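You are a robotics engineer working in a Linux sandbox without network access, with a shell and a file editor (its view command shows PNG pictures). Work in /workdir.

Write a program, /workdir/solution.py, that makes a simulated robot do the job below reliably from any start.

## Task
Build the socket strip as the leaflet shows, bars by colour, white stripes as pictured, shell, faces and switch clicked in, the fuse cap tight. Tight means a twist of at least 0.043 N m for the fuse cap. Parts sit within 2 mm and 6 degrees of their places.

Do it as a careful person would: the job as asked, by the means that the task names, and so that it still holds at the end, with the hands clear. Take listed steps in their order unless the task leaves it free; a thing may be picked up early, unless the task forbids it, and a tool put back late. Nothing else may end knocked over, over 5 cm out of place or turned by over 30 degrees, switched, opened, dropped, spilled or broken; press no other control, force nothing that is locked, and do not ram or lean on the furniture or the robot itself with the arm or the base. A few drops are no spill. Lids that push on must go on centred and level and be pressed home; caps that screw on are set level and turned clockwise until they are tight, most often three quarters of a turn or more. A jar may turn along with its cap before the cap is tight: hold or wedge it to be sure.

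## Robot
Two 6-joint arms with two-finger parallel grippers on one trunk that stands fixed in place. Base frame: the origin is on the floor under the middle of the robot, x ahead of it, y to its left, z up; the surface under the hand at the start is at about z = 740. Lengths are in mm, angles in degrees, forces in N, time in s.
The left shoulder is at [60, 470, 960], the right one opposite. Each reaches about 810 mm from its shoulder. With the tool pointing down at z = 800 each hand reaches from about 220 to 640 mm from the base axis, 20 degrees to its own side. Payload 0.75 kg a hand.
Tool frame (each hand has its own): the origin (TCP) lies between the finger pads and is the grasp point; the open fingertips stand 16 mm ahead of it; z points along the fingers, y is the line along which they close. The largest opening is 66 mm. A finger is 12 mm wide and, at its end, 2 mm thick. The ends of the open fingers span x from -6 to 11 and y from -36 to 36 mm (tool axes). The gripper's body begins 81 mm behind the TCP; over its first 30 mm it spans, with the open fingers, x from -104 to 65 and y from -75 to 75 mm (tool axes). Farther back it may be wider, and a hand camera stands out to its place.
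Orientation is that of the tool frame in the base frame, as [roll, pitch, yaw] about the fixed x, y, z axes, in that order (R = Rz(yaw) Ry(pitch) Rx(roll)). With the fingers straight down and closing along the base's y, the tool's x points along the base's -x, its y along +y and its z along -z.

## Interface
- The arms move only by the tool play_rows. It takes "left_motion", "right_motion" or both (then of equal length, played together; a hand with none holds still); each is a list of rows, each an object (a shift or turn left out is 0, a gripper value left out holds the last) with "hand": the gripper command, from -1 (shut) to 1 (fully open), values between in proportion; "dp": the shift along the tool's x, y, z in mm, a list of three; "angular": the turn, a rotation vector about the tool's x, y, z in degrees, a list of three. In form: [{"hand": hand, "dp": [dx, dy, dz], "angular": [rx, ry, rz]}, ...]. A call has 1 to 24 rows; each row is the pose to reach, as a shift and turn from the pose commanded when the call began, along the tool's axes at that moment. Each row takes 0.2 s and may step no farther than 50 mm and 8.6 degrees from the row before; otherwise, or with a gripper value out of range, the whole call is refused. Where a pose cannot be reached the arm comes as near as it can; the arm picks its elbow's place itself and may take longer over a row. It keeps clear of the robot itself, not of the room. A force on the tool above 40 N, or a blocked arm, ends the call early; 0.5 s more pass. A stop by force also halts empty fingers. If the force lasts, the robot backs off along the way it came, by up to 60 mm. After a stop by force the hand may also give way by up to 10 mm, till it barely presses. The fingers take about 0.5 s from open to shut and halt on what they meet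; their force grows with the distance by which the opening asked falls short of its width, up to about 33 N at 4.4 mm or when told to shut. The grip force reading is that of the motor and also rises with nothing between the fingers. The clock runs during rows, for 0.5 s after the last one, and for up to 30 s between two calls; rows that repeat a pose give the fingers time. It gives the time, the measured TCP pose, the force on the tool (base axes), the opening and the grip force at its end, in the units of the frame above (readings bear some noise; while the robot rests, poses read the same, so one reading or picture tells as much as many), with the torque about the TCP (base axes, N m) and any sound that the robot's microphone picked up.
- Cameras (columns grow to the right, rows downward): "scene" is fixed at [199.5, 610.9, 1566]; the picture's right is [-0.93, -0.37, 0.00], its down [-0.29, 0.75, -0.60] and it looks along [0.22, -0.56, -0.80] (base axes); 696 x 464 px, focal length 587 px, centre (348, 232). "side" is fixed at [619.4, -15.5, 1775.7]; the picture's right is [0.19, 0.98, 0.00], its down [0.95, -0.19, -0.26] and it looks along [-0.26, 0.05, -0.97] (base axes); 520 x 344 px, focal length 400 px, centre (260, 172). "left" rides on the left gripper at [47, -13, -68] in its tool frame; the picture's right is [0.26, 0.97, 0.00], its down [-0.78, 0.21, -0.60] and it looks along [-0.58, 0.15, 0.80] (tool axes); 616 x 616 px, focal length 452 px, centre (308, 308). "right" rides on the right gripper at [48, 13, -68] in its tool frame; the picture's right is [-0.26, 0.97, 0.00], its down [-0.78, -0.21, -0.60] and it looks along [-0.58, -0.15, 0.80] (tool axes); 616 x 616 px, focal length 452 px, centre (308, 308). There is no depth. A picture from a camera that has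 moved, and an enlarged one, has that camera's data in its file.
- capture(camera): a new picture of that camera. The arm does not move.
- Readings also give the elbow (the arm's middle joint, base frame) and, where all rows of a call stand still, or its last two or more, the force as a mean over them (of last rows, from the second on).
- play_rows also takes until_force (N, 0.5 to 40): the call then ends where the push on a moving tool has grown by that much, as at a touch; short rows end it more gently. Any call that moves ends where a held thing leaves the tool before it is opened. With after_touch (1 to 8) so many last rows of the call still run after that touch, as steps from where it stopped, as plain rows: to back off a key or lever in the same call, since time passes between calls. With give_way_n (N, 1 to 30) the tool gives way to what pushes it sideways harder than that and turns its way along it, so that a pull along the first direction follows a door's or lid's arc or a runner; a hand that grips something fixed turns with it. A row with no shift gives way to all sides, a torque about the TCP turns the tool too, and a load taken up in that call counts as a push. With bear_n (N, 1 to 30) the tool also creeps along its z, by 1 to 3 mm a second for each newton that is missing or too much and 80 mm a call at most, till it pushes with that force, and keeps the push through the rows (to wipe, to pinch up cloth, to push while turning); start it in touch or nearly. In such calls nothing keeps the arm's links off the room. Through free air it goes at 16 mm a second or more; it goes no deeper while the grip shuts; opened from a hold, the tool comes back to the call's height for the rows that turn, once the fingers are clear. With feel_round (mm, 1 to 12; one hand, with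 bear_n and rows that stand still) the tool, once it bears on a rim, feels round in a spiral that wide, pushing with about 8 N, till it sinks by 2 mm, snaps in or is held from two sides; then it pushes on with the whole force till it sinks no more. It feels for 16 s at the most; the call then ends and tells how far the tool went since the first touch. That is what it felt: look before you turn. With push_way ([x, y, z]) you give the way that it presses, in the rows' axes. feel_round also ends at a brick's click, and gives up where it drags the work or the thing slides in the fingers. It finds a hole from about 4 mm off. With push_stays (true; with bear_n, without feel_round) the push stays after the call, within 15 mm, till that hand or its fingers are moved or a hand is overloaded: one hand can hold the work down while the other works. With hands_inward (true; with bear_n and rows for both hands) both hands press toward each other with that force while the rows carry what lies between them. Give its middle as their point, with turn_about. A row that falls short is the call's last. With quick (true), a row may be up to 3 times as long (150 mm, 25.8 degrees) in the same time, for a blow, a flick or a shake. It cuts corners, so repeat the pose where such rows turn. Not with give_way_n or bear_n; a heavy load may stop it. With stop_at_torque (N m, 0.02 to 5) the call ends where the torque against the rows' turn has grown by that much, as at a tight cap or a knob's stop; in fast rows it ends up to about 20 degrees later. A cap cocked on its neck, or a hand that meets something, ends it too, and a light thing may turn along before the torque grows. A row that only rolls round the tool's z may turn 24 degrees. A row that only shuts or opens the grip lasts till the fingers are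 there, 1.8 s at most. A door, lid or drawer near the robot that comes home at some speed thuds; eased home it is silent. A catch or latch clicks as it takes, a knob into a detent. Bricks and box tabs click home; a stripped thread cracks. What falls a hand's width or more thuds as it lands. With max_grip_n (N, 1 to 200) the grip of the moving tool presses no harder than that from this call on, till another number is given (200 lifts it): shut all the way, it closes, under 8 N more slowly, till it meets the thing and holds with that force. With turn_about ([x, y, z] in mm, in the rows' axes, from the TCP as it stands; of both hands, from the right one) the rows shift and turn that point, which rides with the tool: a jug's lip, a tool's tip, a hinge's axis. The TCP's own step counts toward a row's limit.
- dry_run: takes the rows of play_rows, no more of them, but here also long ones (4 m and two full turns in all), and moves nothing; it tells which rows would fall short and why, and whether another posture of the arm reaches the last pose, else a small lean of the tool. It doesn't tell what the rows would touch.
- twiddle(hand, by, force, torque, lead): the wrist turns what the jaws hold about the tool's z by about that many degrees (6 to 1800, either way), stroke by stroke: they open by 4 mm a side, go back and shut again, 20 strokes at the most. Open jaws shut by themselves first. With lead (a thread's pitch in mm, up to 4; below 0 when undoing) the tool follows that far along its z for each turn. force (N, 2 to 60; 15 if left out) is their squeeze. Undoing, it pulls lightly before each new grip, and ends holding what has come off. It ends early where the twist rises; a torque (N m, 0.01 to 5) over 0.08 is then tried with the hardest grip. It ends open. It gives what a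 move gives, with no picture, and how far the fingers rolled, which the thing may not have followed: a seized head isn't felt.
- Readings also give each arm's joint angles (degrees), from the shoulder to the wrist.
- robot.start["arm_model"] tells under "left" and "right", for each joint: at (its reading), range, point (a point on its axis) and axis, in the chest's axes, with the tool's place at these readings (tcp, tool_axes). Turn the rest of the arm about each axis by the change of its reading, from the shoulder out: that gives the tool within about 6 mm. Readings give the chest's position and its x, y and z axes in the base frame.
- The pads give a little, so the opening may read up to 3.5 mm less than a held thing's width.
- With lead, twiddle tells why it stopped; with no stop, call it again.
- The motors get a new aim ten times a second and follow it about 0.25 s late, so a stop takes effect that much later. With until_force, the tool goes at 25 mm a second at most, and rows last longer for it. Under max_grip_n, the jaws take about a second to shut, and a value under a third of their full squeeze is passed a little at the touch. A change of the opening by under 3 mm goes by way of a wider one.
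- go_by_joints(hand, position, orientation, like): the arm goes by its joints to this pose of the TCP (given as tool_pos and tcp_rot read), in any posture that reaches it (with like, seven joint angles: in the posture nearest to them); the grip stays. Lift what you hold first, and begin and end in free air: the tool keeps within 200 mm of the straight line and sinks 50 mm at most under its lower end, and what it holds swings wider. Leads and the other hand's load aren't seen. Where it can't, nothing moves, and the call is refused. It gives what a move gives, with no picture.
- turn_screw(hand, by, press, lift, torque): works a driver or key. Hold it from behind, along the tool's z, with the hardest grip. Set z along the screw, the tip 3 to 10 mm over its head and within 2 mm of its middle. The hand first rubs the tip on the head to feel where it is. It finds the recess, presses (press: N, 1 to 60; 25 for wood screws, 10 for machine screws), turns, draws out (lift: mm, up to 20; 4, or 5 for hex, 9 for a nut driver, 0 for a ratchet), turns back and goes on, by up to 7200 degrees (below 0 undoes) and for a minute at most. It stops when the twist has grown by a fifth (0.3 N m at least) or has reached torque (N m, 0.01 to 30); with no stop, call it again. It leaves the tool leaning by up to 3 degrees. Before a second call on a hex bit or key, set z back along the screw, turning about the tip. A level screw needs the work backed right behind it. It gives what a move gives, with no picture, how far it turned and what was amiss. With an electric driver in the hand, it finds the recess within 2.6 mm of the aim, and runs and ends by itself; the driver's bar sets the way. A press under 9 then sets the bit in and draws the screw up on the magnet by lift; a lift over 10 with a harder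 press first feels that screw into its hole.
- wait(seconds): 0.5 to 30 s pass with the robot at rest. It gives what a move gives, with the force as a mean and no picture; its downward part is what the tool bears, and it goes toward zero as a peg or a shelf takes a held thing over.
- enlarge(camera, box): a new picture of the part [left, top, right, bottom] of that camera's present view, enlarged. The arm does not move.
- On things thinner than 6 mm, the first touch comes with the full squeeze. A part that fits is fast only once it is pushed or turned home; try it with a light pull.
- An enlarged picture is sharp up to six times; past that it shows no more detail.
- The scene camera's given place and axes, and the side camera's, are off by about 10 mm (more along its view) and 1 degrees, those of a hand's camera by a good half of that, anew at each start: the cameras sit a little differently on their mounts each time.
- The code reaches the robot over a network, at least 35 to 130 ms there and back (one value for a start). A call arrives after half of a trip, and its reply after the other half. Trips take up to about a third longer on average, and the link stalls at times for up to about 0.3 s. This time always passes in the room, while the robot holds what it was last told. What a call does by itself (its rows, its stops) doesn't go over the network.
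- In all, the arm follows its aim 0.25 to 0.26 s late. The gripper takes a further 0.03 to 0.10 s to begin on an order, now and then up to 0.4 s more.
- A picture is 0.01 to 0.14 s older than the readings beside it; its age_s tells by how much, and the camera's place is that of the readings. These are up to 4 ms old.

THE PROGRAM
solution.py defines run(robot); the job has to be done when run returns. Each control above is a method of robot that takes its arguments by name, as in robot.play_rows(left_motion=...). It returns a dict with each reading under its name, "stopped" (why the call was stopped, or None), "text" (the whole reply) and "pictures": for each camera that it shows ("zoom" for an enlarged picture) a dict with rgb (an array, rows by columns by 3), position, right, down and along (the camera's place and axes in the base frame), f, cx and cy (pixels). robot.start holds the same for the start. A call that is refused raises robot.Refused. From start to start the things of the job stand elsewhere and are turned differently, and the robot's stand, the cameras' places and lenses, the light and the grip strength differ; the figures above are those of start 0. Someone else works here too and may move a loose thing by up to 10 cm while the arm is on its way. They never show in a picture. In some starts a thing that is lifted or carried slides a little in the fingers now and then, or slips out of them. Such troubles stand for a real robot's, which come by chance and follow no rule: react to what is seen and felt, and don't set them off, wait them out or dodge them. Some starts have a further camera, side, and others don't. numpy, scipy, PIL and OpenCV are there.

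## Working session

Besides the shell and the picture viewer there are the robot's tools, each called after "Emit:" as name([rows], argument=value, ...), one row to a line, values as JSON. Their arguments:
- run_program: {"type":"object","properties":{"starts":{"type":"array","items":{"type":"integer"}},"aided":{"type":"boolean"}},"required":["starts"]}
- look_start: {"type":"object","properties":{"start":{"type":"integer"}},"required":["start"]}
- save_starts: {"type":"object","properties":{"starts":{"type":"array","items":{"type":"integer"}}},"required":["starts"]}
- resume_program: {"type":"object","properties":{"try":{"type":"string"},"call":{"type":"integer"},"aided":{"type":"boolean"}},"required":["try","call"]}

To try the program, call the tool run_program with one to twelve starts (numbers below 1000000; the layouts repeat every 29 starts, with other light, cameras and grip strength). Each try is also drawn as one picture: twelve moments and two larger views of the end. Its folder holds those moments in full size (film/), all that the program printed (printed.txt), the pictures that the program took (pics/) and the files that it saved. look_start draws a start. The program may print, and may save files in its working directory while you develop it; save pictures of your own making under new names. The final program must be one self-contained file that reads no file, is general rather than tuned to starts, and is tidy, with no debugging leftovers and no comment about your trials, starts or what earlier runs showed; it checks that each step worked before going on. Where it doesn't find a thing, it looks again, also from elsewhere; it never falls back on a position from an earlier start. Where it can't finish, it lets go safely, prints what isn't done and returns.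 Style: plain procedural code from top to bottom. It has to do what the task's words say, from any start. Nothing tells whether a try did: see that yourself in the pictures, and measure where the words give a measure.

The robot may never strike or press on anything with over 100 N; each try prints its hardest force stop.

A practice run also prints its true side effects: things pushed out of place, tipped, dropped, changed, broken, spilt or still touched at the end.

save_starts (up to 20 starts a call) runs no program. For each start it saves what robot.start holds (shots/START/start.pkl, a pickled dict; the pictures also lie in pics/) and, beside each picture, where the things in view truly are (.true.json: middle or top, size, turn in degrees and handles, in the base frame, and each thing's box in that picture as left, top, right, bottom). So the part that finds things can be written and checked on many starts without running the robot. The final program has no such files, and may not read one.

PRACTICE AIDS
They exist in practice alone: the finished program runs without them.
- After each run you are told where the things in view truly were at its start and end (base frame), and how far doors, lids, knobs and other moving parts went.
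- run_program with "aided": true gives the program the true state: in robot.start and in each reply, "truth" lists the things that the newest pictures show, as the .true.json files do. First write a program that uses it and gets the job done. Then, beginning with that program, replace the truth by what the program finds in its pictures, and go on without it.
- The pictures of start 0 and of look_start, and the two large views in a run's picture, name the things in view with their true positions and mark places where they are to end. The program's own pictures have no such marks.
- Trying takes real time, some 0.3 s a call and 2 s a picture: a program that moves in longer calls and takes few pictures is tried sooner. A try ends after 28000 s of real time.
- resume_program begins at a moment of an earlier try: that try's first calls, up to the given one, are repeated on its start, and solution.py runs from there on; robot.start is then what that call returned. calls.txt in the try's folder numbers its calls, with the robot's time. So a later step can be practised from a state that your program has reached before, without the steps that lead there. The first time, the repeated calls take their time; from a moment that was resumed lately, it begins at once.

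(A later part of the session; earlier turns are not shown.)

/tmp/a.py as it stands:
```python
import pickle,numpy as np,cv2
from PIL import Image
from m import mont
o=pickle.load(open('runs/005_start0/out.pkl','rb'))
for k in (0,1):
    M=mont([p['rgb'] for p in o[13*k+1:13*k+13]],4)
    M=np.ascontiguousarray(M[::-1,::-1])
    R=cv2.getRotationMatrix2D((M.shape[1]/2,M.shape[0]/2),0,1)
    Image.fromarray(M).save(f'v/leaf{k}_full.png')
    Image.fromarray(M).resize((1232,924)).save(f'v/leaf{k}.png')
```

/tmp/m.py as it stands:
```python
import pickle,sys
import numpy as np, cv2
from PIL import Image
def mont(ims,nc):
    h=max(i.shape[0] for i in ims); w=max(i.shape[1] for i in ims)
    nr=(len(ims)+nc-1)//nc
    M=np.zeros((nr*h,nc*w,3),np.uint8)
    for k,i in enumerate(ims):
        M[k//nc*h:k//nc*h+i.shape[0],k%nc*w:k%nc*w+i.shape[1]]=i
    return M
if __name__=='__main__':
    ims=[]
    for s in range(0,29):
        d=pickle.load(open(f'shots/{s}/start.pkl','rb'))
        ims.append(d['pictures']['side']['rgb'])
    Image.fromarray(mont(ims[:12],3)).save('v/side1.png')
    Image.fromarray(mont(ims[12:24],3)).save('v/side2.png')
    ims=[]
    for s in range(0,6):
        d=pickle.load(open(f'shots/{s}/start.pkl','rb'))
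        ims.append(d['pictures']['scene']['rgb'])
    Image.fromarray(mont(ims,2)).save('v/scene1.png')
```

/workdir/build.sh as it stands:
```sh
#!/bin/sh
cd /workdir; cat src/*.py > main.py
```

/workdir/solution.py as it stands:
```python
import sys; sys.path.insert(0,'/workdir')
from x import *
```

```bash
cd /workdir; cat src/70_planning.py src/90_job.py
```

```text
# ---------------------------------------------------------------------------- planning


def all_round(z, width, cost=0):
    return [((0, 0, z), about(2, yaw) @ X, width, cost) for yaw in range(0, 180, 15)]


# The point between the pads, the closing axis, the part's width there, and a dislike.
GRIPS = {
    "lower": [((x, 0, 14), Y, 56, abs(x) / 30) for x in (0, -30, 30, -60, 60)],
    "strip": [((x, 0, 19), Y, 56, abs(x) / 30) for x in (0, -20, 20)],
    "upper": [((x, 0, 17), Y, 56, abs(x + 20) / 15) for x in (-20, 0, -40, -60, 20)],
    "bar": [((x, 0, 20), Y, 4.8, abs(x) / 25) for x in (0, -50, 50)],
    "inlet": [((8, 0, 20), Y, 26, 0.2), ((8, 0, 12), Y, 26, 0.5), ((0, 0, 20), X, 22, 0),
              ((0, 0, 12), X, 22, 0.3), ((-3.5, 0, 21), Y, 34, 1), ((-3.5, 0, 12), Y, 34, 1)],
    "holder": all_round(35, 16) + all_round(25, 16, 0.3),
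    "shutter": [((0, 0, 11), Y, 5, 0), ((0, 0, 11), X, 15, 0.5), ((0, 0, 1.5), X, 22, 1),
                ((0, 0, 1.5), Y, 16, 1)],
    "face": [((0, 0, 13), Y, 46, 0), ((0, 0, 13), X, 46, 0)],
    "fuse": all_round(29, 6),
    "switch": all_round(19, 22) + all_round(6, 15.1, 0.5),
    "cap": all_round(11, 17.9) + all_round(7.5, 17.9, 0.3),
}
FOLD = {"lower": 1, "strip": 1, "upper": 1, "bar": 2, "inlet": 1, "holder": 4, "shutter": 2, "face": 1,
        "fuse": 24, "switch": 24, "cap": 24}
PICK_GAP, RELEASE_GAP = 4.0, 2.0
FIELD_LOW, FIELD_SIZE = np.array([150, -600]), np.array([700, 1200])


@lru_cache(None)
def grasps_of(kind):
    """All ways to hold a part: tool poses in its frame, widths, openings to come with, and costs."""
    poses, widths, costs = [], [], []
    angles = np.arange(0, 360, 7.5)
    for point, axis, width, cost in GRIPS[kind]:
        for closing in (axis, -axis):
            R = np.c_[np.cross(closing, -Z), closing, -Z] @ about(1, angles)
            for depth in (5, 3, 1.5):
                poses.append(pose(point + R @ [-0.5 if kind == "cap" else -3.2, 0, depth - 16], R))
                widths.append(0 * angles + width)
                costs.append(0 * angles + cost + 0.3 * (5 - depth))
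    poses, widths, costs = map(np.concatenate, (poses, widths, costs))
    free = np.ones(len(poses), bool)
    for back in np.arange(-1, 30, 1.5):
        rear, front, inner, _ = finger_section(widths + 1.5, max(back, 0))
        for side in (-1, 1):
            row = np.linspace(rear - 3, front + 3, 12)[:, None] * X + side * inner[:, None, None] * Y
            free &= ~inside(MODEL[kind]["shapes"], apply(poses, row + (16 - back) * Z)).any(1)
    openings = np.minimum(np.ptp(hull_of(kind) @ poses[:, :3, 1].T, axis=0) + 2 * PICK_GAP, 66)
    return dict(pose=poses[free], width=widths[free], opening=openings[free], cost=costs[free],
                release=widths[free] + 2 * RELEASE_GAP)


def field_cells(points):
    cells = np.clip(np.round(points[..., :2] - FIELD_LOW).astype(int), 0, FIELD_SIZE - 1)
    return cells[..., 0], cells[..., 1]


def heights(without=()):
    """The height of everything on the table, widened by a little and by some more."""
    local = apply(inv(STATE["board"]), np.dstack([*np.indices(FIELD_SIZE) + FIELD_LOW[:, None, None],
                                                  np.zeros(FIELD_SIZE)]))
    beyond = (abs(local[..., :2]) - MODEL["board"]["high"][:2]).max(2)
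    field = np.where(beyond < 0, BOARD_Z, TABLE_Z + 1.5).astype(np.float32)
    for name, thing in THING.items():
        if name not in without and thing["pose"] is not None:
            points = apply(thing["pose"], skin_of(thing["kind"]))
            np.maximum.at(field, field_cells(points), points[:, 2].astype(np.float32))
    return [cv2.dilate(field, cv2.getStructuringElement(cv2.MORPH_ELLIPSE, (size, size)))
            for size in (3, 9)]


def reach_cost(hand, poses):
    """How awkward the arm stands at these poses; infinite where it cannot come down to them."""
    q = joints_for(hand, poses)
    tilt = angle_between(poses[..., :3, 2], -Z)
    cost = (tilt / 30) ** 2 + np.maximum(50 - q[..., 2], 0) / 15 + np.maximum(abs(q[..., 5]) - 140, 0) / 30
    good = within_range(q, 4) & within_range(joints_for(hand, moved(poses, 40 * Z))) & (tilt < 56)
    return np.where(good, cost, np.inf)


def room_cost(poses, widths, openings, fields):
    """How tight it is round the hand at these poses; infinite where it would touch."""
    points = np.concatenate([apply(poses, hand_points(openings)),
                             apply(poses, hand_points(widths)[:, :64])], 1)
    cells = field_cells(points)
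    back = 16 - np.r_[HAND_POINTS[:, 2], HAND_POINTS[:64, 2]]
    near, far = ((points[..., 2] - field[cells] - 0.05 * back).min(1) for field in fields)
    return np.where(near > 0.8, np.clip(2.5 - near, 0, 2) / 2 + np.clip(1 - far, 0, 3) / 2, np.inf)


def grasp_costs(hand, kind, places, stage, fields, chosen=None):
    """The cost of each grasp (columns) of the part at each of its places (rows)."""
    grasps, widths, openings = (grasps_of(kind)[key] for key in ("pose", "width", stage))
    cost = np.full((len(places), len(grasps)), np.inf)
    steep = places[:, 2, :3] @ grasps[:, :3, 2].T < -0.55
    i, j = np.nonzero(steep if chosen is None else steep & chosen)
    poses = places[i] @ grasps[j]
    value = reach_cost(hand, poses) + (poses[:, 2, 1] / 0.35) ** 2
    for part in np.array_split(np.flatnonzero(np.isfinite(value)), len(value) // 3000 + 1):
        value[part] += room_cost(poses[part], widths[j[part]], openings[j[part]], fields) if fields else 0
    cost[i, j] = value
    return cost


def alike_seats(kind, seat):
    return seat @ flat(0, 0, 0, np.arange(FOLD[kind]) * 360 / FOLD[kind])


def best_of(total, hand, places):
    i, j = np.unravel_index(total.argmin(), total.shape)
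    return dict(cost=total[i, j], hand=hand, grasp=j, place=places[i])


def cheapest(plans):
    return min(plans, key=lambda plan: plan["cost"])


def pick_costs(hand, name, fields):
    thing = THING[name]
    cost = grasp_costs(hand, thing["kind"], thing["pose"][None], "opening", fields)[0]
    return cost + grasps_of(thing["kind"])["cost"] + 2.5 * thing.get("failed", {}).get(hand, 0)


def seat_costs(hand, kind, seats, fields):
    """The cap needs an upright tool, since the wrist has to turn it."""
    upright = grasps_of(kind)["pose"][:, 2, 2] < -0.999 if kind == "cap" else None
    return grasp_costs(hand, kind, THING["lower"]["pose"] @ seats, "release", fields, upright)


def direct_plan(name, seat):
    """The best hand and grasp that take the part straight to its seat in the strip."""
    kind, fields = THING[name]["kind"], heights([name])
    seats = alike_seats(kind, seat)
    return cheapest(best_of(pick_costs(hand, name, fields) + seat_costs(hand, kind, seats, fields), hand, seats)
                    for hand in HANDS)


def free_room(fields):
    """For each cell, how far the bare board reaches round it."""
    return cv2.distanceTransform(np.uint8(fields[0] == BOARD_Z), cv2.DIST_L2, 5)


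def stretch(hand, points):
    """How far the points lie beyond the easy reach of an upright tool."""
    return np.maximum(norm(points[..., :2] - shoulder(hand)[:2], axis=-1) - 560, 0) / 50


def free_spots(fields, radius):
    """Bare places on the board, for either hand and for both."""
    cells = np.mgrid[250:600:10, -350:350:10].reshape(2, -1).T
    room = free_room(fields)[field_cells(cells)] - radius
    left, right = (stretch(hand, cells) for hand in HANDS)
    crowding = np.where(room > 10, np.maximum(40 - room, 0) / 12, np.inf)
    spots = []
    for cost in (left + right, 3 * left + right, left + 3 * right) * 3:
        if np.isfinite(crowding).any():
            spots.append(cells[(cost + crowding).argmin()])
            crowding[norm(cells - spots[-1], axis=1) < 45] = np.inf
    if not spots:
        raise Trouble("the board has no free place")
    return np.array(spots)


def resting(kind, down, spots):
    """The part on the board at these spots, turned every way, with this side of it downward."""
    R = about(2, np.arange(0, 360, 15)) @ swing(down, -Z)
    low = (hull_of(kind) @ R[0, 2]).min()
    p = np.c_[spots, np.full(len(spots), BOARD_Z - low)][:, None] - R @ MODEL[kind]["mid"] * [1, 1, 0]
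    return pose(p, R).reshape(-1, 4, 4)


def tipping_angle(kind):
    skin = skin_of(kind)
    return np.degrees(np.arctan2(np.ptp(skin[skin[:, 2] < 1, :2], axis=0).min() / 2, skin[:, 2].mean()))


def stage_plan(name, seat):
    """A place to set the part down, the right way up or nearer to it, so that it can go in."""
    kind, fields = THING[name]["kind"], heights([name])
    spots, seats = free_spots(fields, radius_of(name)), alike_seats(kind, seat)
    last = {hand: seat_costs(hand, kind, seats, fields).min(0) + grasps_of(kind)["cost"] for hand in HANDS}
    first = {hand: pick_costs(hand, name, fields) for hand in HANDS}

    def onward(down):
        return np.min([(grasp_costs(hand, kind, resting(kind, down, spots), "opening", fields, few(last[hand]))
                        + last[hand]).min(1) for hand in HANDS], 0)

    down = -THING[name]["pose"][2, :3]
    tilt, side = angle_between(down, -Z), unit(down * [1, 1, 0] + 1e-6 * X)
    options, upright = [], onward(-Z)
    for share in (0, 0.3, 0.6):
        lean = share * tipping_angle(kind)
        if lean <= tilt and kind != "fuse":
            options.append((rotation(lean * np.cross(side, Z)) @ -Z, upright + 6 * share))
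    if tilt > 50:
        options.append((down, onward(down) + 2))
        options += [(rotation(lean * np.cross(about(2, turn) @ side, Z)) @ -Z, np.full(len(upright), lean / 4))
                    for lean in (90, 105) for turn in (0, 90, 180, 270) if lean < tilt - 25]
    plans = [dict(cost=np.inf)]
    for lowest, later in options:
        places = resting(kind, lowest, spots)
        for hand in HANDS:
            total = grasp_costs(hand, kind, places, "release", fields, few(first[hand]))
            plans.append(best_of(total + first[hand] + later[:, None], hand, places))
    return cheapest(plans)


def few(costs, count=150):
    """The cheapest ones."""
    return np.isfinite(costs) & (costs <= np.sort(costs)[:count][-1])


def strip_plan(steps):
    """A place for the strip from which these steps are easier; its cost is the change in effort."""
    fields = heights(["lower"] + [name for name, thing in THING.items() if thing.get("seat") is not None])
    strip = THING["lower"]
    x, y, yaw = np.mgrid[270:540:10, -200:260:15, -180:180:15].reshape(3, -1)
    places = np.r_[strip["pose"][None], flat(x, y, BOARD_Z, yaw + yaw_of(strip["pose"]))]
    room = free_room(fields)[field_cells(apply(places, spread(204, 15) * 102 * X))].min(1) - 28
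    effort = np.where(room > 14, np.maximum(28 - room, 0) / 7, np.inf) + np.r_[0, abs(yaw) / 60]
    effort[0] = 0
    for name, (seat, _) in steps.items():
        far = {hand: stretch(hand, (places @ seat)[:, :3, 3]) ** 2 for hand in HANDS}
        if name == "cap":
            far = {hand: 20 * far[hand] for hand in HANDS}
        effort += np.min([far[hand] + min(stretch(hand, middle_of(name)) ** 2 / 3, 3) for hand in HANDS], 0)
    best = np.argsort(effort)[:300]
    plans = []
    for hand in HANDS:
        first = pick_costs(hand, "lower", fields)
        total = grasp_costs(hand, strip["kind"], places[best], "release", fields, few(first))
        plans.append(best_of((total + first) / 2 + (effort[best] - effort[0])[:, None], hand, places[best]))
    return cheapest(plans)




# ---------------------------------------------------------------------------- the job

# For each part its seat in the lower shell, and how far above that it meets the seat's mouth.
INNER_STEPS = {
    **{colour + " bar": (flat(45, y, 3), 7) for colour, y in GROOVES_Y.items()},
    "inlet": (flat(-119, 0, 3), 19),
    "holder": (flat(FUSE_X, 0, 3), 7),
    "upper": (flat(0, 0, 17), 20.7),
}
OUTER_STEPS = {
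    **{"shutter %d" % i: (flat(x, 0, 30.3), 2.7) for i, x in enumerate(SOCKETS_X, 1)},
    **{"face %d" % i: (flat(x, 0, 34), 6) for i, x in enumerate(SOCKETS_X, 1)},
    "fuse": (flat(FUSE_X, 0, 26), 22),
    "switch": (flat(SWITCH_X, 0, 28), 12),
    "cap": (flat(FUSE_X, 0, 48), 10),
}


def mark_seated(name, seat):
    """From now on the part goes with the strip. The upper shell hides all but the holder."""
    THING[name]["seat"] = seat
    set_pose("lower", THING["lower"]["pose"])
    if name == "upper":
        THING["lower"]["kind"] = "strip"
        for hidden in set(INNER_STEPS) - {"holder"}:
            del THING[hidden]


def discourage(name, plan):
    """Makes the grasp of this plan, and those like it, less welcome."""
    turns = grasps_of(THING[name]["kind"])["pose"][:, :3, :3]
    alike = np.sum(turns * turns[plan["grasp"]], (1, 2)) > 2.7
    failed = THING[name].setdefault("failed", {})
    failed[plan["hand"]] = failed.get(plan["hand"], 0) + alike


def place_strip(steps, gain=3):
    """Moves the strip if these steps become that much easier by it."""
    for _ in range(3):
        plan = strip_plan(steps)
        say("strip plan", plan["cost"])
        try:
            return carry("lower", plan) if plan["cost"] < -gain else None
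        except Trouble as trouble:
            print("Trying again:", trouble)
            recover("lower")


def put_in(name, seat, entry):
    """Takes a part to its seat, by way of other places if it cannot go there at once."""
    kind = THING[name]["kind"]
    for _ in range(9):
        plan = direct_plan(name, seat)
        say(name, "direct", plan["hand"], round(plan["cost"], 1), "t", STATE["reply"]["time_s"])
        staging = stage_plan(name, seat) if plan["cost"] > 6 and kind not in ("bar", "upper") else plan
        try:
            if staging["cost"] + 2 < plan["cost"]:
                plan = staging
                carry(name, plan)
            elif np.isinf(plan["cost"]):
                place_strip({name: (seat, entry)}, 0)
            else:
                pick(name, plan["hand"], plan["grasp"])
                insert(plan["hand"], plan["place"], entry)
                if kind in CLICKING or (THING[name]["tight"] if kind == "cap" else looks_seated(name, plan["place"])):
                    return mark_seated(name, plan["place"])
                print("Trying again: the %s is not home" % name)
        except Trouble as trouble:
            print("Trying again:", trouble)
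            discourage(name, plan)
            recover(name)
    raise Trouble("the %s could not be put in" % name)


def run(robot):
    begin(robot)
    open_steps = [*INNER_STEPS, *OUTER_STEPS]
    try:
        survey()
        checkpoint("survey")
        for steps in (INNER_STEPS, OUTER_STEPS):
            place_strip(steps)
            for name, (seat, entry) in steps.items():
                put_in(name, seat, entry)
                open_steps.remove(name)
                checkpoint(name)
    except (Trouble, robot.Refused) as trouble:
        print("Stopped:", trouble)
    with suppress(Trouble, robot.Refused):
        free_hands()
        for hand in HANDS:
            park(hand)
    print("Not done: " + ", ".join(open_steps) if open_steps else "The socket strip is built.")
```

```bash
cd /workdir; cat src/80_handling.py; cat a.py d.py ov.py
```

```text
# ---------------------------------------------------------------------------- handling


CLICKING = ("upper", "face", "switch")
TIGHT = 0.043  # N m


def middle_of(name):
    return apply(THING[name]["pose"], MODEL[THING[name]["kind"]]["mid"])


def radius_of(name):
    model = MODEL[THING[name]["kind"]]
    return norm(model["high"] - model["low"]) / 2


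def screens_for(name):
    """The things that may hide a part of this one."""
    held = [arm["held"] for arm in ARM.values()]
    return [(thing["kind"], thing["pose"]) for other, thing in THING.items()
            if other != name and thing["pose"] is not None
            and (other in held or norm(middle_of(other) - middle_of(name)) < radius_of(other) + radius_of(name) + 30)]


def set_pose(name, T):
    """Sets a thing's pose. What is seated in the lower shell goes with it."""
    THING[name]["pose"] = T
    for thing in THING.values():
        if thing.get("seat") is not None:
            thing["pose"] = THING["lower"]["pose"] @ thing["seat"]


def refit(name, views, prior, stages=WIDE, least=0.25, guesses=()):
    """Fits a known thing anew, from where it is thought to be. Tells whether it was seen."""
    thing = THING[name]
    model, screens = MODEL[thing["kind"]], screens_for(name)
    T, score, firmness = best_fit(views, model, [thing["pose"], *guesses], prior, stages=stages,
                                  screens=screens, expected=thing["pose"])
    note(name, views[0], T, score, firmness)
    if score > least:
        set_pose(name, T)
    return score > least


def sees_strip(view):
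    """Brings the strip's pose up to date. If it is not where it was, it is searched for."""
    if refit("lower", [view], belief([2, 2, 0.3], [0.2, 0.2, 0.5]), least=0.38):
        return True
    find_flat("lower")
    return False


def holds(hand):
    arm = ARM[hand]
    return bool(arm["held"]) and abs(arm["width"] - arm["held_width"]) < min(3, arm["held_width"] / 2)


def close_view(hand, name):
    return snap(hand, middle_of(name), max(radius_of(name) + 10, 45))


def fit_in_hand(hand, view, grip, across, upright, expected=None):
    """Fits the held part, which can only shift along the pads and turn about the closing axis."""
    T, name = view["tool"], ARM[hand]["held"]
    level = unit(np.cross(T[:3, 1], Z))
    axes = np.c_[level, T[:3, 1], np.cross(level, T[:3, 1])]
    prior = belief([across, 0.4, upright], [0.7, 3, 0.7], axes)
    U, score, _ = fit([view], MODEL[THING[name]["kind"]], T @ grip, prior, WIDE[:5],
                      expected=None if expected is None else T @ expected)
    return inv(T) @ U, score


def look_in_hand(hand):
    """Makes sure that the part is still held, and finds how far it has slid or turned."""
    arm = ARM[hand]
    name, grip = arm["held"], arm["grip"]
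    if not holds(hand):
        raise Trouble("the %s slipped from the fingers" % name)
    view, hull = close_view(hand, name), hull_of(THING[name]["kind"])
    now, score = fit_in_hand(hand, view, grip, 0.3, 2)
    if score < 0.75 * arm["clearness"]:
        down = unit(-view["tool"][2, :3] * [1, 0, 1])
        guesses = [nudged(grip, np.r_[drop * down, 0, turn, 0], 13 * Z)
                   for drop in (-2, 0, 3, 6) for turn in range(-18, 19, 6)]
        slid, value = max((fit_in_hand(hand, view, guess, 0.3, 2) for guess in guesses), key=lambda pair: pair[1])
        if value > score + 0.12:
            now, score = slid, value
    change = norm(apply(now, hull) - apply(grip, hull), axis=1).max()
    say("   in hand", round(arm["clearness"], 2), round(score, 2), "change", change.round(1), (now @ inv(grip) @ [0, 0, 13, 1])[:3] - 13 * Z, turn_of(now @ inv(grip)))
    note(name, view, view["tool"] @ now, score, np.eye(6))
    if score < 0.4 * arm["clearness"]:
        raise Trouble("the %s does not sit in the fingers as it should" % name)
    if change > 1:
        arm["grip"] = now
        THING[name]["pose"] = tool(hand) @ now


def rise(hand, height, grip=None):
    return follow(hand, straight(hand, tool(hand), moved(tool(hand), height * Z), 5), grip)


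def pick(name, hand, index):
    arm, thing = ARM[hand], THING[name]
    grasp, width, opening, release = (grasps_of(thing["kind"])[key][index]
                                      for key in ("pose", "width", "opening", "release"))
    bring(hand, moved(thing["pose"] @ grasp, 38 * Z))
    if not refit(name, [close_view(hand, name)], belief([3, 3, 0.4], [1, 1, 4]), least=0.2):
        raise Trouble("the %s is not where it was" % name)
    goal = thing["pose"] @ grasp
    depth = apply(thing["pose"], hull_of(thing["kind"]))[:, 2].max() - apply(goal, 16 * Z)[2]
    for _ in range(5):
        settle(hand, moved(goal, (depth + 5) * Z), 1.5, opening)
        follow(hand, straight(hand, tool(hand), goal, 2.5))
        if error_at(hand, goal)[2] > 1.3:
            follow(hand, straight(hand, tool(hand), moved(goal, -1.2 * Z), 2.5))
        error = error_at(hand, goal) @ goal[:3, :3]
        say("   at grasp", error)
        if abs(error[0]) < 2.5 and abs(error[1]) < 3 and -1.3 < error[2] < 3:
            break
        rise(hand, depth + 5)
    else:
        raise Trouble("the fingers do not get round the %s" % name)
    set_grip(hand, 0)
    say("   closed", arm["width"], width, error_at(hand, goal))
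    miss = error_at(hand, goal) @ goal[:3, :3] * [1, 0, 1]
    arm.update(held=name, grip=moved(inv(grasp), -miss), held_width=width - 1, release=release, origin=thing["pose"])
    if not holds(hand):
        arm["release"] = max(opening, arm["width"] + 4)
        let_go(hand)
        raise Trouble("the fingers did not close on the %s" % name)
    view = close_view(hand, name)
    arm["grip"], arm["clearness"] = fit_in_hand(hand, view, arm["grip"], 2, 0.2)
    note(name, view, view["tool"] @ arm["grip"], arm["clearness"], np.eye(6))
    if not rise(hand, 30) or not holds(hand):
        raise Trouble("the %s slipped from the fingers" % name)


def let_go(hand):
    relax(hand)
    set_grip(hand, ARM[hand]["release"])
    ARM[hand]["held"] = None
    rise(hand, 35)
    set_grip(hand, 66)


def dive(hand, place, height):
    """Lifts the held part a little and lowers it to this height over the place.

    A bar dips one end into its groove, slides to the groove's end and is laid down from there.
    """
    poses = [moved(place, (height + 9) * Z), moved(place, height * Z)]
    if THING[ARM[hand]["held"]]["kind"] == "bar":
        lean = pose(-75 * X, about(1, -3)) @ pose(75 * X)
        poses = [place @ pose([x, 0, z]) @ lean for x, z in ((2.5, 11), (2.5, 2), (-1.5, 1.5))]
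        poses.append(place @ pose([-0.7, 0, -2]))
    poses = [T @ inv(ARM[hand]["grip"]) for T in poses]
    path = straight(hand, tool(hand), poses[0], 10)
    path.append(path[-1])
    for start, end in zip(poses, poses[1:]):
        path += straight(hand, start, end, 2)
    follow(hand, path)


def lower_in(hand, place, entry, tries=8):
    """Lowers the held part into its seat with light touches. Tells whether it went in.

    Where it catches, it is lifted and tried at the likeliest place that has not yet failed.
    """
    grip, kind = ARM[hand]["grip"], THING[ARM[hand]["held"]]["kind"]
    goal, point = place @ inv(grip), apply(grip, np.array([FUSE_X, 0, 10]) * (kind == "upper"))
    offsets = np.dstack([*np.mgrid[-3:3.1:0.2, -3:3.1:0.2], np.zeros((31, 31))])
    odds = np.exp(-0.5 * np.sum((offsets @ goal[:3, :2] / [1.0, 0.7]) ** 2, 2))
    home = {"upper": 5, "face": 3.0, "switch": 3.5, "fuse": 5, "cap": 3.5}.get(kind, 1.0)
    follow(hand, straight(hand, tool(hand), moved(goal, (entry + 30) * Z), 15))
    settle(hand, moved(goal, (entry + 3) * Z), 1.0, point=point)
    drift, level = np.zeros(3), entry
    for _ in range(tries):
        target = offsets.reshape(-1, 3)[ndimage.gaussian_filter(odds, 3).argmax()]
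        dive(hand, moved(place, target - drift), level - 4.5)
        error = error_at(hand, goal, point)
        say("   peck", target @ place[:3, :3], error @ place[:3, :3], force(hand))
        while home < error[2] < level - 2.5 and kind != "bar":
            level = error[2]
            follow(hand, straight(hand, tool(hand), moved(goal, target - drift + max(level - 5, -3) * Z), 2))
            error = error_at(hand, goal, point)
            say("      on", error @ place[:3, :3], force(hand))
        if not holds(hand):
            raise Trouble("the %s slipped from the fingers" % ARM[hand]["held"])
        if error[2] <= home or STATE["clicks"]:
            return True
        level = min(error[2] + 1, entry)
        odds *= 1 - 0.6 * np.exp(-np.sum((offsets - error)[..., :2] ** 2, 2) / 0.8)
        drift += 0.3 * (error - target) * [1, 1, 0]
    return False


def click_home(hand):
    """Presses the held part down, harder and harder, and tells whether its catch was heard.

    In between it is turned to and fro a little, so that an end that rests on the rim drops in.
    """
    for newtons in (8, 14, 20):
        if not STATE["clicks"]:
            press(hand, 16 * Z, newtons)
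            say("   press", newtons, tool(hand)[:3, 3], force(hand))
        if not STATE["clicks"] and newtons < 20:
            middle, T = ARM[hand]["aim"], tool(hand)
            turns = 1.8 * np.sin(np.radians(np.arange(20, 361, 20)))
            swung = joints_for(hand, pose(T[:3, 3], about(2, turns) @ T[:3, :3])) - ARM[hand]["q"]
            play(hand, middle + swung)
            say("   swung", tool(hand)[:3, 3], force(hand))
    return STATE["clicks"] > 0


def twist(hand, readings):
    """The torque against the wrist's clockwise turn, as the mean of some readings."""
    replies = [rest() for _ in range(readings)]
    return -np.mean([read_pose(reply, hand)[:3, 2] @ reply[hand + "_wrist_torque"] for reply in replies])


def screw_down(hand, place):
    """Turns the cap stroke by stroke until the twist has risen. Tells whether it did.

    The grip is so light that the fingers slip on the tight cap and spare its thread.
    """
    clockwise, idle = -SIDE[hand] * np.eye(6)[5], []
    q = joints_for(hand, downward(place[:3, 3] + 22 * Z))
    q[5] = -120 * clockwise[5]
    goal = true_pose(hand, q)
    for stroke in range(8):
        relax(hand)
        set_grip(hand, 27)
        follow(hand, [joints_for(hand, moved(goal, 3 * Z))])
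        settle(hand, goal, 1.0)
        set_grip(hand, 0, max_grip_n=20)
        if not holds(hand):
            return False
        follow(hand, straight(hand, tool(hand), moved(goal, -(2.5 + stroke / 4) * Z), 2))
        for _ in range(6):
            play(hand, ARM[hand]["aim"] + np.arange(8, 41, 8)[:, None] * clockwise)
            now = twist(hand, 2)
            say("   twist", stroke, round(1000 * now), error_at(hand, goal), force(hand), ARM[hand]["width"])
            if len(idle) > 3 and now > np.median(idle) + 0.035:
                extra = twist(hand, 10) - np.median(idle)
                say("   extra", round(1000 * extra))
                if extra > TIGHT + 0.015:
                    return True
            idle.append(now)
    return False


def stand_off(hand, seat, entry):
    """A pose near the seat from which the strip shows best past the fingers and the part."""
    arm, strip = ARM[hand], THING["lower"]
    kind, place = THING[arm["held"]]["kind"], strip["pose"] @ seat
    view, options = snap_blank(hand), []
    for shift in [0 * X] + [far * about(2, a)[:, 0] for a in range(0, 360, 30) for far in (50, 100)]:
        T = moved(place @ inv(arm["grip"]), shift + (entry + 50) * Z)
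        if within_range(joints_for(hand, T), 2):
            view["camera"] = T @ mount(hand)
            P, _, normal, W = edges_in_view(view, MODEL[strip["kind"]], strip["pose"], [(kind, T @ arm["grip"])])
            J = pixel_slopes(view, P, normal, place[:3, 3])[:, [0, 1, 5]] / [1, 1, radius_of(arm["held"]) / 57]
            doubt = np.sqrt(np.trace(inv(J.T @ (J * W[:, None]) + 0.01 * np.eye(3))))
            options.append((doubt + norm(shift) / 4000 + 0.3 / np.sqrt(W.sum() + 1), T))
    if not options:
        raise OutOfReach("the seat of the %s is out of reach" % arm["held"])
    return min(options, key=lambda option: option[0])[1]


def set_down(hand, place):
    """Puts the held thing on the table; a bar or the fuse goes back into its stand."""
    arm = ARM[hand]
    name = arm["held"]
    bring(hand, moved(place @ inv(arm["grip"]), 45 * Z))
    look_in_hand(hand)
    goal = place @ inv(arm["grip"])
    if THING[name]["kind"] in ("bar", "fuse") and place[2, 2] > 0.9:
        STATE["clicks"] = 0
        lower_in(hand, place, 7 if name in SLEEVES else 11)
    else:
        settle(hand, moved(goal, 5 * Z), 2)
        follow(hand, straight(hand, tool(hand), moved(goal, -1.5 * Z), 2.5))
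    set_pose(name, place)
    let_go(hand)


def carry(name, plan):
    """Moves a thing to another place on the board, and looks how it has come to lie."""
    say("carry", name, plan["hand"], round(plan["cost"], 1), plan["place"][:3, 3], yaw_of(plan["place"]).round(), "tilt", angle_between(plan["place"][2, :3], Z).round())
    pick(name, plan["hand"], plan["grasp"])
    set_down(plan["hand"], plan["place"])
    if name == "lower":
        sees_strip(snap(plan["hand"]))
    elif plan["place"][2, 2] < 0.999:
        find_again(name)


def insert(hand, seat, entry):
    """Puts the held part into its seat, clicks it in if it has a catch, and lets go."""
    arm = ARM[hand]
    name, STATE["clicks"] = arm["held"], 0
    for _ in range(5):
        bring(hand, stand_off(hand, seat, entry))
        look_in_hand(hand)
        if not sees_strip(snap(hand)):
            continue
        place = THING["lower"]["pose"] @ seat
        if not within_range(joints_for(hand, place @ inv(arm["grip"])), 1):
            break
        if lower_in(hand, place, entry) and (THING[name]["kind"] not in CLICKING or click_home(hand)):
            THING[name]["pose"] = place
            if name == "cap":
                THING[name]["tight"] = screw_down(hand, place)
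            return let_go(hand)
        rise(hand, entry + 15)
    raise Trouble("the %s does not go in" % name)


def seat_views(name, seat, count):
    """Close views of a seat from several sides, each tied to the strip as it shows in it."""
    strip, views = THING["lower"], []
    for _ in range(count + 2):
        point = apply(strip["pose"] @ seat, MODEL[THING[name]["kind"]]["mid"])
        across = strip["pose"][:3, 1] * (-1) ** len(views)
        view = look_at(point, radius_of(name) + 45, Z + 0.5 * across, unlike=views, distance=210)
        if sees_strip(view):
            view["over strip"] = inv(strip["pose"]) @ view["camera"]
            views.append(view)
        if len(views) == count:
            break
    return [dict(view, camera=strip["pose"] @ view["over strip"]) for view in views]


def find_at_seat(name, seat):
    """Looks for the part in or over its seat. Gives the height of its highest corner over its place."""
    thing, views = THING[name], seat_views(name, seat, 2)
    kind, place = thing["kind"], THING["lower"]["pose"] @ seat
    thing["pose"], hull, found = place, hull_of(kind), []
    tips = np.degrees(3 / np.ptp(hull, axis=0)[1::-1].clip(15))
    steps = [(0, 0, z, 0, 0, 0) for z in (0, 3, 6, 9)]
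    steps += [np.r_[0, 0, 1.5, tips * way, 0] for way in ((1, 0), (-1, 0), (0, 1), (0, -1))]
    for step in steps:
        guess = place @ nudged(np.eye(4), np.array(step), np.zeros(3))
        T, score, _ = fit(views, MODEL[kind], guess, belief(1.5, 3), NARROW, screens_for(name))
        match = np.mean([colour_match(view, kind, paint_of(name), T) for view in views])
        found.append((score + match - 0.02 * bool(found), T))
    value, T = max(found, key=lambda pair: pair[0])
    gap = (apply(T, hull) - apply(place, hull))[:, 2].max()
    for view in views:
        note(name, view, T, value, np.eye(6))
    say("   gap", np.round([100 * v for v, _ in found]), gap.round(1))
    if value < 0.22:
        return np.inf
    thing["pose"] = T
    return gap


def looks_seated(name, seat):
    return any(find_at_seat(name, seat) < 1.6 for _ in range(2))


def free_hands():
    """Puts back what a hand still holds."""
    rest()
    for hand in HANDS:
        arm = ARM[hand]
        if holds(hand):
            try:
                set_down(hand, arm["origin"])
            except Trouble:
                if holds(hand) and bring(hand, moved(arm["origin"] @ inv(arm["grip"]), 4 * Z)) is None:
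                    let_go(hand)
        arm["held"] = None


def recover(name):
    """Frees the hands and finds the part anew."""
    free_hands()
    find_again(name)


from x import *
import d,time
def setup(s):
    dd=pickle.load(open('runs/015_start9/state_survey.pkl','rb')); ARM.update(dd[0]); THING.clear()
    TR=d.truth(s); tl=[t for t in TR if t['name']=='lower shell'][0]; fu=[t for t in TR if 'fuse'in t['name'] and 'cer' in t['name']][0]
    L={'lower':flat(*tl['centre'][:2],751,tl['yaw']),'board':flat(fu['centre'][0]+122,fu['centre'][1]+170,751,-90)}
    from_truth(TR,L)
if __name__=='__main__':
  for s,names in((0,['face 0','face 1','face 2']),(10,['shutter 2','face 2']),(8,['shutter 1']),(20,['brown bar','green bar','blue bar'])):
    setup(s); print(s,'lower',THING['lower']['pose'][:2,3],'upper',THING['upper']['pose'][:2,3],yaw_of(THING['upper']['pose']),STATE['board'][:2,3])
    for n in names:
        f=heights([n]); th=THING[n]; G=grasps_of(th['kind'])
        print('  ',n,th['pose'][:3,3],yaw_of(th['pose']),len(G['pose']),[(h,np.isfinite(pick_costs(h,n,None)).sum(),np.isfinite(pick_costs(h,n,f)).sum()) for h in HANDS])
  G=grasps_of('face'); print(sorted(set(np.round(angle_between(G['pose'][:,:3,2],-Z),1))))
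from main import *
import main, pickle, glob, json, time
from m import mont
from PIL import Image
np.set_printoptions(precision=2,suppress=True,linewidth=170)
def load(run):
    d=pickle.load(open(glob.glob(f'runs/{run}/out.pkl')[0],'rb'))
    for h in HANDS: ARM[h]=dict(errors=np.zeros(15),given_mount=d['mount'][h],way=np.zeros(6),trail=np.zeros((2,6)),held=None,width=66)
    THING.clear()
    for v in d['V']: v['rgb']=cv2.imdecode(v.pop('jpg'),1); update_view(v)
    return d
def draw(view,model,T,im=None,col=(255,0,255),screens=()):
    im=view['rgb'].copy() if im is None else im
    for u in edges_in_view(view,MODEL[model] if isinstance(model,str) else model,T,screens)[1]: cv2.circle(im,(int(u[0]*8),int(u[1]*8)),5,col,-1,cv2.LINE_AA,3)
    return im
def show(ims,nc,name='a',scale=1):
    M=mont(ims,nc)
    if scale!=1: M=cv2.resize(M,None,fx=scale,fy=scale,interpolation=cv2.INTER_AREA)
    Image.fromarray(M).save(f'v/{name}.png')
def truth(s):
    th={}
    for f in glob.glob(f'shots/{s%29}/pics/*.true.json'):
        for t in json.load(open(f))['things']: th[(t['name'],tuple(t['centre']))]=t
    return list(th.values())
def setup(run):
    d=load(run)
    for h in HANDS: ARM[h]['errors']=d['errors'][h]
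    for v in d['V']: update_view(v)
    STATE['board']=d['L']['board']
    for k in('lower','upper'): THING[k]=dict(kind=k,pose=d['L'][k])
    d['S']=[v for v in d['V'] if v['name']=='survey']; balance_white(d['S'])
    tl=[t for t in d['truth'] if t['name']=='lower shell'][0]; d['W']=d['L']['lower']@inv(flat(*tl['centre'][:2],751,tl['yaw']))
    return d
RUNS=['011_start6','011_start19']+[f'012_start{s}' for s in(1,4,5,7,8,9,10,12,13,16,20,27)]
def state(run,tag):
    a,t,s=pickle.load(open(f'runs/{run}/state_{tag}.pkl','rb')); ARM.update(a); THING.clear(); THING.update(t); STATE.update(s)
def pic(run,name,hand,width=None):
    j=json.load(open(f'runs/{run}/pics/{name}.json')); j['rgb']=cv2.imread(f'runs/{run}/pics/{name}.png')[...,::-1].copy()
    if width is not None: ARM[hand]['width']=width
    return make_view(hand,j)
def rect(view,T,x0,x1,y0,y1,z,s=16):
    """view rectified onto plane z of frame T, with mm ticks"""
    xs,ys=np.arange(x0,x1,1/s),np.arange(y0,y1,1/s); P=np.dstack([*np.meshgrid(xs,ys),np.full((len(ys),len(xs)),z)])
    im=cv2.remap(view['rgb'],project(view,apply(T,P)).astype(np.float32),None,cv2.INTER_CUBIC); im=np.uint8(255*(im/max(np.percentile(im,99),1)).clip(0,1)**.8)
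    for x in range(int(np.ceil(x0)),int(x1)):
        u=int((x-x0)*s); cv2.line(im,(u,0),(u,14 if x%5==0 else 6),(255,255,0),1)
        if x%5==0: cv2.putText(im,str(x),(u-12,28),0,.4,(255,255,0),1)
    for y in range(int(np.ceil(y0)),int(y1)):
        u=int((y-y0)*s); cv2.line(im,(0,u),(14 if y%5==0 else 6,u),(255,255,0),1)
        if y%5==0: cv2.putText(im,str(y),(16,u+4),0,.4,(255,255,0),1)
    return im
import sys,glob,cv2
from m import mont
run=sys.argv[1]; ids=[int(a) for a in sys.argv[3:]]; size=int(sys.argv[2])
ims=[]
for i in ids:
    f=glob.glob(f'runs/{run}/n{i:03d}_*.jpg')[0]; im=cv2.resize(cv2.imread(f),(size,size),interpolation=cv2.INTER_AREA)
    cv2.putText(im,f.split('/')[-1][1:-4],(3,14),0,.5,(0,255,255),1,cv2.LINE_AA); ims.append(im)
cv2.imwrite('v/a.png',mont(ims,max(1,1600//size)))
```

```bash
cd /workdir; cat > strip.py <<'EOF'
import ast,re,sys
src=open('/workdir/main.py').read(); lines=src.split('\n'); drop=set()
tree=ast.parse(src)
def dbg(n): return isinstance(n,ast.Expr) and isinstance(n.value,ast.Call) and getattr(n.value.func,'id','') in('say','note','checkpoint')
for n in ast.walk(tree):
    if dbg(n) or (isinstance(n,(ast.For,ast.If)) and all(map(dbg,n.body)) and not n.orelse): drop|=set(range(n.lineno-1,n.end_lineno))
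out='\n'.join(l for i,l in enumerate(lines) if i not in drop)
out=re.sub(r'\n{4,}','\n\n\n',out).rstrip()+'\n'
ast.parse(out); open(sys.argv[1] if len(sys.argv)>1 else '/workdir/solution.py','w').write(out); print(len(out.split('\n')),'lines')
EOF
./build.sh; python strip.py /tmp/sol.py; python -m pyflakes /tmp/sol.py 2>&1 | head; ls runs | tail -12; cat runs/032_start52/log.txt | head -60
```

```text
2088 lines
python3.13: No module named pyflakes
027_start14
028_start14
029_start14
030_start14
031_start2
031_start3
031_start43
031_start52
032_start11
032_start15
032_start3
032_start52
  [1] survey rack 0.00 [0. 0. 0.] [-0.  0.  0.] sd [1. 1. 1.]
brown bar [ 0.  0. 68.]
green bar [ 0. 80.  0.]
blue bar [80.  0.  0.]
  [2] survey block 0.00 [0. 0. 0.] [ 0. -0.  0.] sd [1. 1. 1.]
examine switch 0.68 [ 294.9 -277.2  751.9] tilt 0.0 180.0
  [3] find_parts switch 0.68 [0. 0. 0.] [-0. -0. -0.] sd [1. 1. 1.]
examine shutter 0.64 [ 624.3 -106.9  757.8] tilt 0.0 139.0
  [4] find_parts shutter 1 0.64 [0. 0. 0.] [-0.  0. -0.] sd [1. 1. 1.]
examine shutter 0.67 [ 357.6 -209.   757.6] tilt 0.0 -37.0
  [5] find_parts shutter 2 0.67 [0. 0. 0.] [-0.  0.  0.] sd [1. 1. 1.]
examine shutter 0.75 [353.9  53.7 756.8] tilt 0.0 134.0
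  [6] find_parts shutter 3 0.75 [0. 0. 0.] [-0.  0. -0.] sd [1. 1. 1.]
examine face 0.85 [ 581.  -160.1  758.9] tilt 0.0 -91.0
  [7] find_parts face 1 0.85 [0. 0. 0.] [-0.  0. -0.] sd [1. 1. 1.]
examine face 0.91 [ 493.7 -107.7  758.9] tilt 0.0 -3.0
  [8] find_parts face 2 0.91 [0. 0. 0.] [ 0. -0.  0.] sd [1. 1. 1.]
examine face 0.94 [ 501.7 -194.8  759. ] tilt 0.0 -4.0
  [9] find_parts face 3 0.94 [0. 0. 0.] [ 0.  0. -0.] sd [1. 1. 1.]
examine cap 0.04 [624.2 145.  757.9] tilt 90.0 48.0
examine cap -0.03 [526.8 377.4 748.5] tilt 90.0 179.0
examine cap 0.08 [300.6 307.9 747.3] tilt 90.0 142.0
examine holder 0.08 [299.7 310.3 766.1] tilt 0.0 53.0
examine cap 0.04 [633.1 147.6 752.8] tilt 90.0 -58.0
examine cap 0.23 [ 296.5 -230.7  747. ] tilt 0.0 60.0
  [10] find_parts cap 0.23 [0. 0. 0.] [-0.  0.  0.] sd [1. 1. 1.]
examine inlet 0.08 [630.3 146.6 765.3] tilt 0.0 -41.0
examine inlet -0.0 [629.4 147.8 765.3] tilt 0.0 -36.0
examine holder -0.08 [510.6 376.9 763.4] tilt 19.0 170.0
examine holder -0.0 [379.8 176.  753.4] tilt 90.0 -1.0
examine holder -0.02 [624.6 399.2 762.2] tilt 90.0 -91.0
examine holder 0.04 [302.2 307.  764.4] tilt 0.0 53.0
examine holder 0.12 [302.6 307.4 766.4] tilt 0.0 53.0
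examine holder 0.09 [302.5 307.3 764.8] tilt 0.0 53.0
  [11] find_parts holder 0.09 [0. 0. 0.] [0. 0. 0.] sd [1. 1. 1.]
examine inlet 0.05 [631.2 151.8 760.4] tilt 0.0 -43.0
examine inlet 0.07 [629.7 147.9 765. ] tilt 0.0 -44.0
examine inlet -0.05 [266.8 336.4 765.8] tilt 39.0 180.0
      * left hand out of reach, approached as far as the arm can: row 4 (row 4: the arm would meet the robot's body; short by 5.0 mm and 2.0 degrees)
      * left hand out of reach, approached as far as the arm can: row 3 (row 3: the arm would meet the robot's body; short by 8.0 mm and 2.0 degrees)
      * left hand out of reach, approached as far as the arm can: row 4 (row 4: the arm would meet the robot's body; short by 5.0 mm and 8.0 degrees)
      * left hand out of reach, approached as far as the arm can: row 1 (row 1: the arm would meet the robot's body; short by 5.0 mm and 7.0 degrees)
examine inlet -0.1 [205.9 436.3 761.6] tilt 90.0 36.0
examine inlet -0.08 [552.8 404.8 759.1] tilt 0.0 89.0
      * left hand out of reach, approached as far as the arm can: row 16 (row 16: the arm would meet the robot's body; short by 5.0 mm and 9.0 degrees)
      * left hand out of reach, approached as far as the arm can: row 1 (row 1: the arm would meet the robot's body; short by 5.0 mm and 7.0 degrees)
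      * left hand out of reach, approached as far as the arm can: row 1 (row 1: the arm would meet the robot's body; short by 1.0 mm and 6.0 degrees)
examine inlet -0.09 [186.8  99.  770.2] tilt 90.0 2.0
examine inlet 0.01 [629.4 147.2 765.2] tilt 0.0 -49.0
examine inlet 0.02 [633.6 149.3 758.4] tilt 41.0 180.0
examine inlet 0.01 [628.2 148.5 765.9] tilt 0.0 -44.0
examine inlet 0.07 [629.3 148.2 764.6] tilt 0.0 138.0
examine inlet 0.01 [628.9 147.4 765.6] tilt 90.0 144.0
examine inlet -0.07 [369.8 182.  765.1] tilt 59.0 164.0
examine inlet -0.1 [612.1 397.2 770. ] tilt 122.0 -101.0
examine inlet -0.07 [516.2 408.1 766.2] tilt 90.0 -91.0
examine inlet -0.11 [642.4 142.4 754.2] tilt 23.0 -28.0
examine inlet 0.0 [192.   90.8 765.1] tilt 0.0 89.0
      * left hand out of reach, approached as far as the arm can: row 15 (row 15: the arm would meet the robot's body; short by 19.0 mm and 5.0 degrees)
      * left hand out of reach, approached as far as the arm can: row 2 (row 2: the arm would meet the robot's body; short by 7.0 mm and 4.0 degrees)
```

```bash
cd /workdir; ls runs/032_start52 runs/032_start52/pics | head -80; head -30 runs/031_start52/log.txt; cat runs/032_start52/printed.txt | tail -5
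```

```text
runs/032_start52:
calls.txt
film
film.png
log.txt
n001_rack.jpg
n002_block.jpg
n003_switch.jpg
n004_shutter_1.jpg
n005_shutter_2.jpg
n006_shutter_3.jpg
n007_face_1.jpg
n008_face_2.jpg
n009_face_3.jpg
n010_cap.jpg
n011_holder.jpg
pics
printed.txt
solution.py

runs/032_start52/pics:
000_left.json
000_left.png
000_right.json
000_right.png
000_scene.json
000_scene.png
000_side.json
000_side.png
003_left.json
003_left.png
006_left.json
006_left.png
008_left.json
008_left.png
011_left.json
011_left.png
013_left.json
013_left.png
016_left.json
016_left.png
021_right.json
021_right.png
024_right.json
024_right.png
026_right.json
026_right.png
029_right.json
029_right.png
031_right.json
031_right.png
034_right.json
034_right.png
039_zoom.json
039_zoom.png
042_zoom.json
042_zoom.png
047_zoom.json
047_zoom.png
050_zoom.json
050_zoom.png
052_zoom.json
052_zoom.png
055_zoom.json
055_zoom.png
059_zoom.json
059_zoom.png
061_zoom.json
061_zoom.png
064_zoom.json
064_zoom.png
066_zoom.json
066_zoom.png
068_zoom.json
068_zoom.png
071_zoom.json
071_zoom.png
074_zoom.json
074_zoom.png
077_zoom.json
  [1] survey rack 0.00 [0. 0. 0.] [ 0. -0.  0.] sd [1. 1. 1.]
brown bar [ 0.  0. 75.]
green bar [ 0. 80.  0.]
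blue bar [80.  0.  0.]
  [2] survey block 0.00 [0. 0. 0.] [-0. -0. -0.] sd [1. 1. 1.]
examine switch 0.67 [ 294.7 -275.8  752. ] tilt 0.0 180.0
  [3] find_parts switch 0.67 [0. 0. 0.] [-0.  0. -0.] sd [1. 1. 1.]
examine shutter 0.67 [ 624.1 -104.5  757.5] tilt 0.0 139.0
  [4] find_parts shutter 1 0.67 [0. 0. 0.] [-0.  0. -0.] sd [1. 1. 1.]
examine shutter 0.65 [ 357.2 -207.5  758. ] tilt 0.0 -37.0
  [5] find_parts shutter 2 0.65 [0. 0. 0.] [-0.  0. -0.] sd [1. 1. 1.]
examine shutter 0.74 [352.9  55.6 756.6] tilt 0.0 135.0
  [6] find_parts shutter 3 0.74 [0. 0. 0.] [-0.  0. -0.] sd [1. 1. 1.]
examine face 0.85 [ 580.8 -157.9  758.6] tilt 0.0 -91.0
  [7] find_parts face 1 0.85 [0. 0. 0.] [-0. -0.  0.] sd [1. 1. 1.]
examine face 0.93 [ 501.3 -192.6  759.1] tilt 0.0 -4.0
  [8] find_parts face 2 0.93 [0. 0. 0.] [ 0. -0.  0.] sd [1. 1. 1.]
examine face 0.92 [ 493.2 -105.7  758.8] tilt 0.0 -3.0
  [9] find_parts face 3 0.92 [0. 0. 0.] [ 0. -0. -0.] sd [1. 1. 1.]
examine inlet 0.4 [627.  147.2 763.2] tilt 0.0 -43.0
  [10] find_parts inlet 0.40 [0. 0. 0.] [0. 0. 0.] sd [1. 1. 1.]
examine holder 0.18 [299.5 308.4 762. ] tilt 0.0 53.0
  [11] find_parts holder 0.18 [0. 0. 0.] [-0. -0.  0.] sd [1. 1. 1.]
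examine cap -0.01 [627.3 142.5 746.9] tilt 90.0 -34.0
examine cap 0.2 [ 296.2 -228.6  747. ] tilt 0.0 -96.0
  [12] find_parts cap 0.20 [0. 0. 0.] [-0.  0.  0.] sd [1. 1. 1.]
dump survey t 273.1
strip plan -7.335158229176101
carry lower left -7.3 [510. 220. 751.] -91.0 tilt 0.0
  [13] pick lower 0.47 [ 0.6 -0.5  0.4] [-0.1 -0.5 -0. ] sd [0.1 0.1 0.2]
Stopped: not found: inlet
Not done: brown bar, green bar, blue bar, inlet, holder, upper, shutter 1, shutter 2, shutter 3, face 1, face 2, face 3, fuse, switch, cap
```

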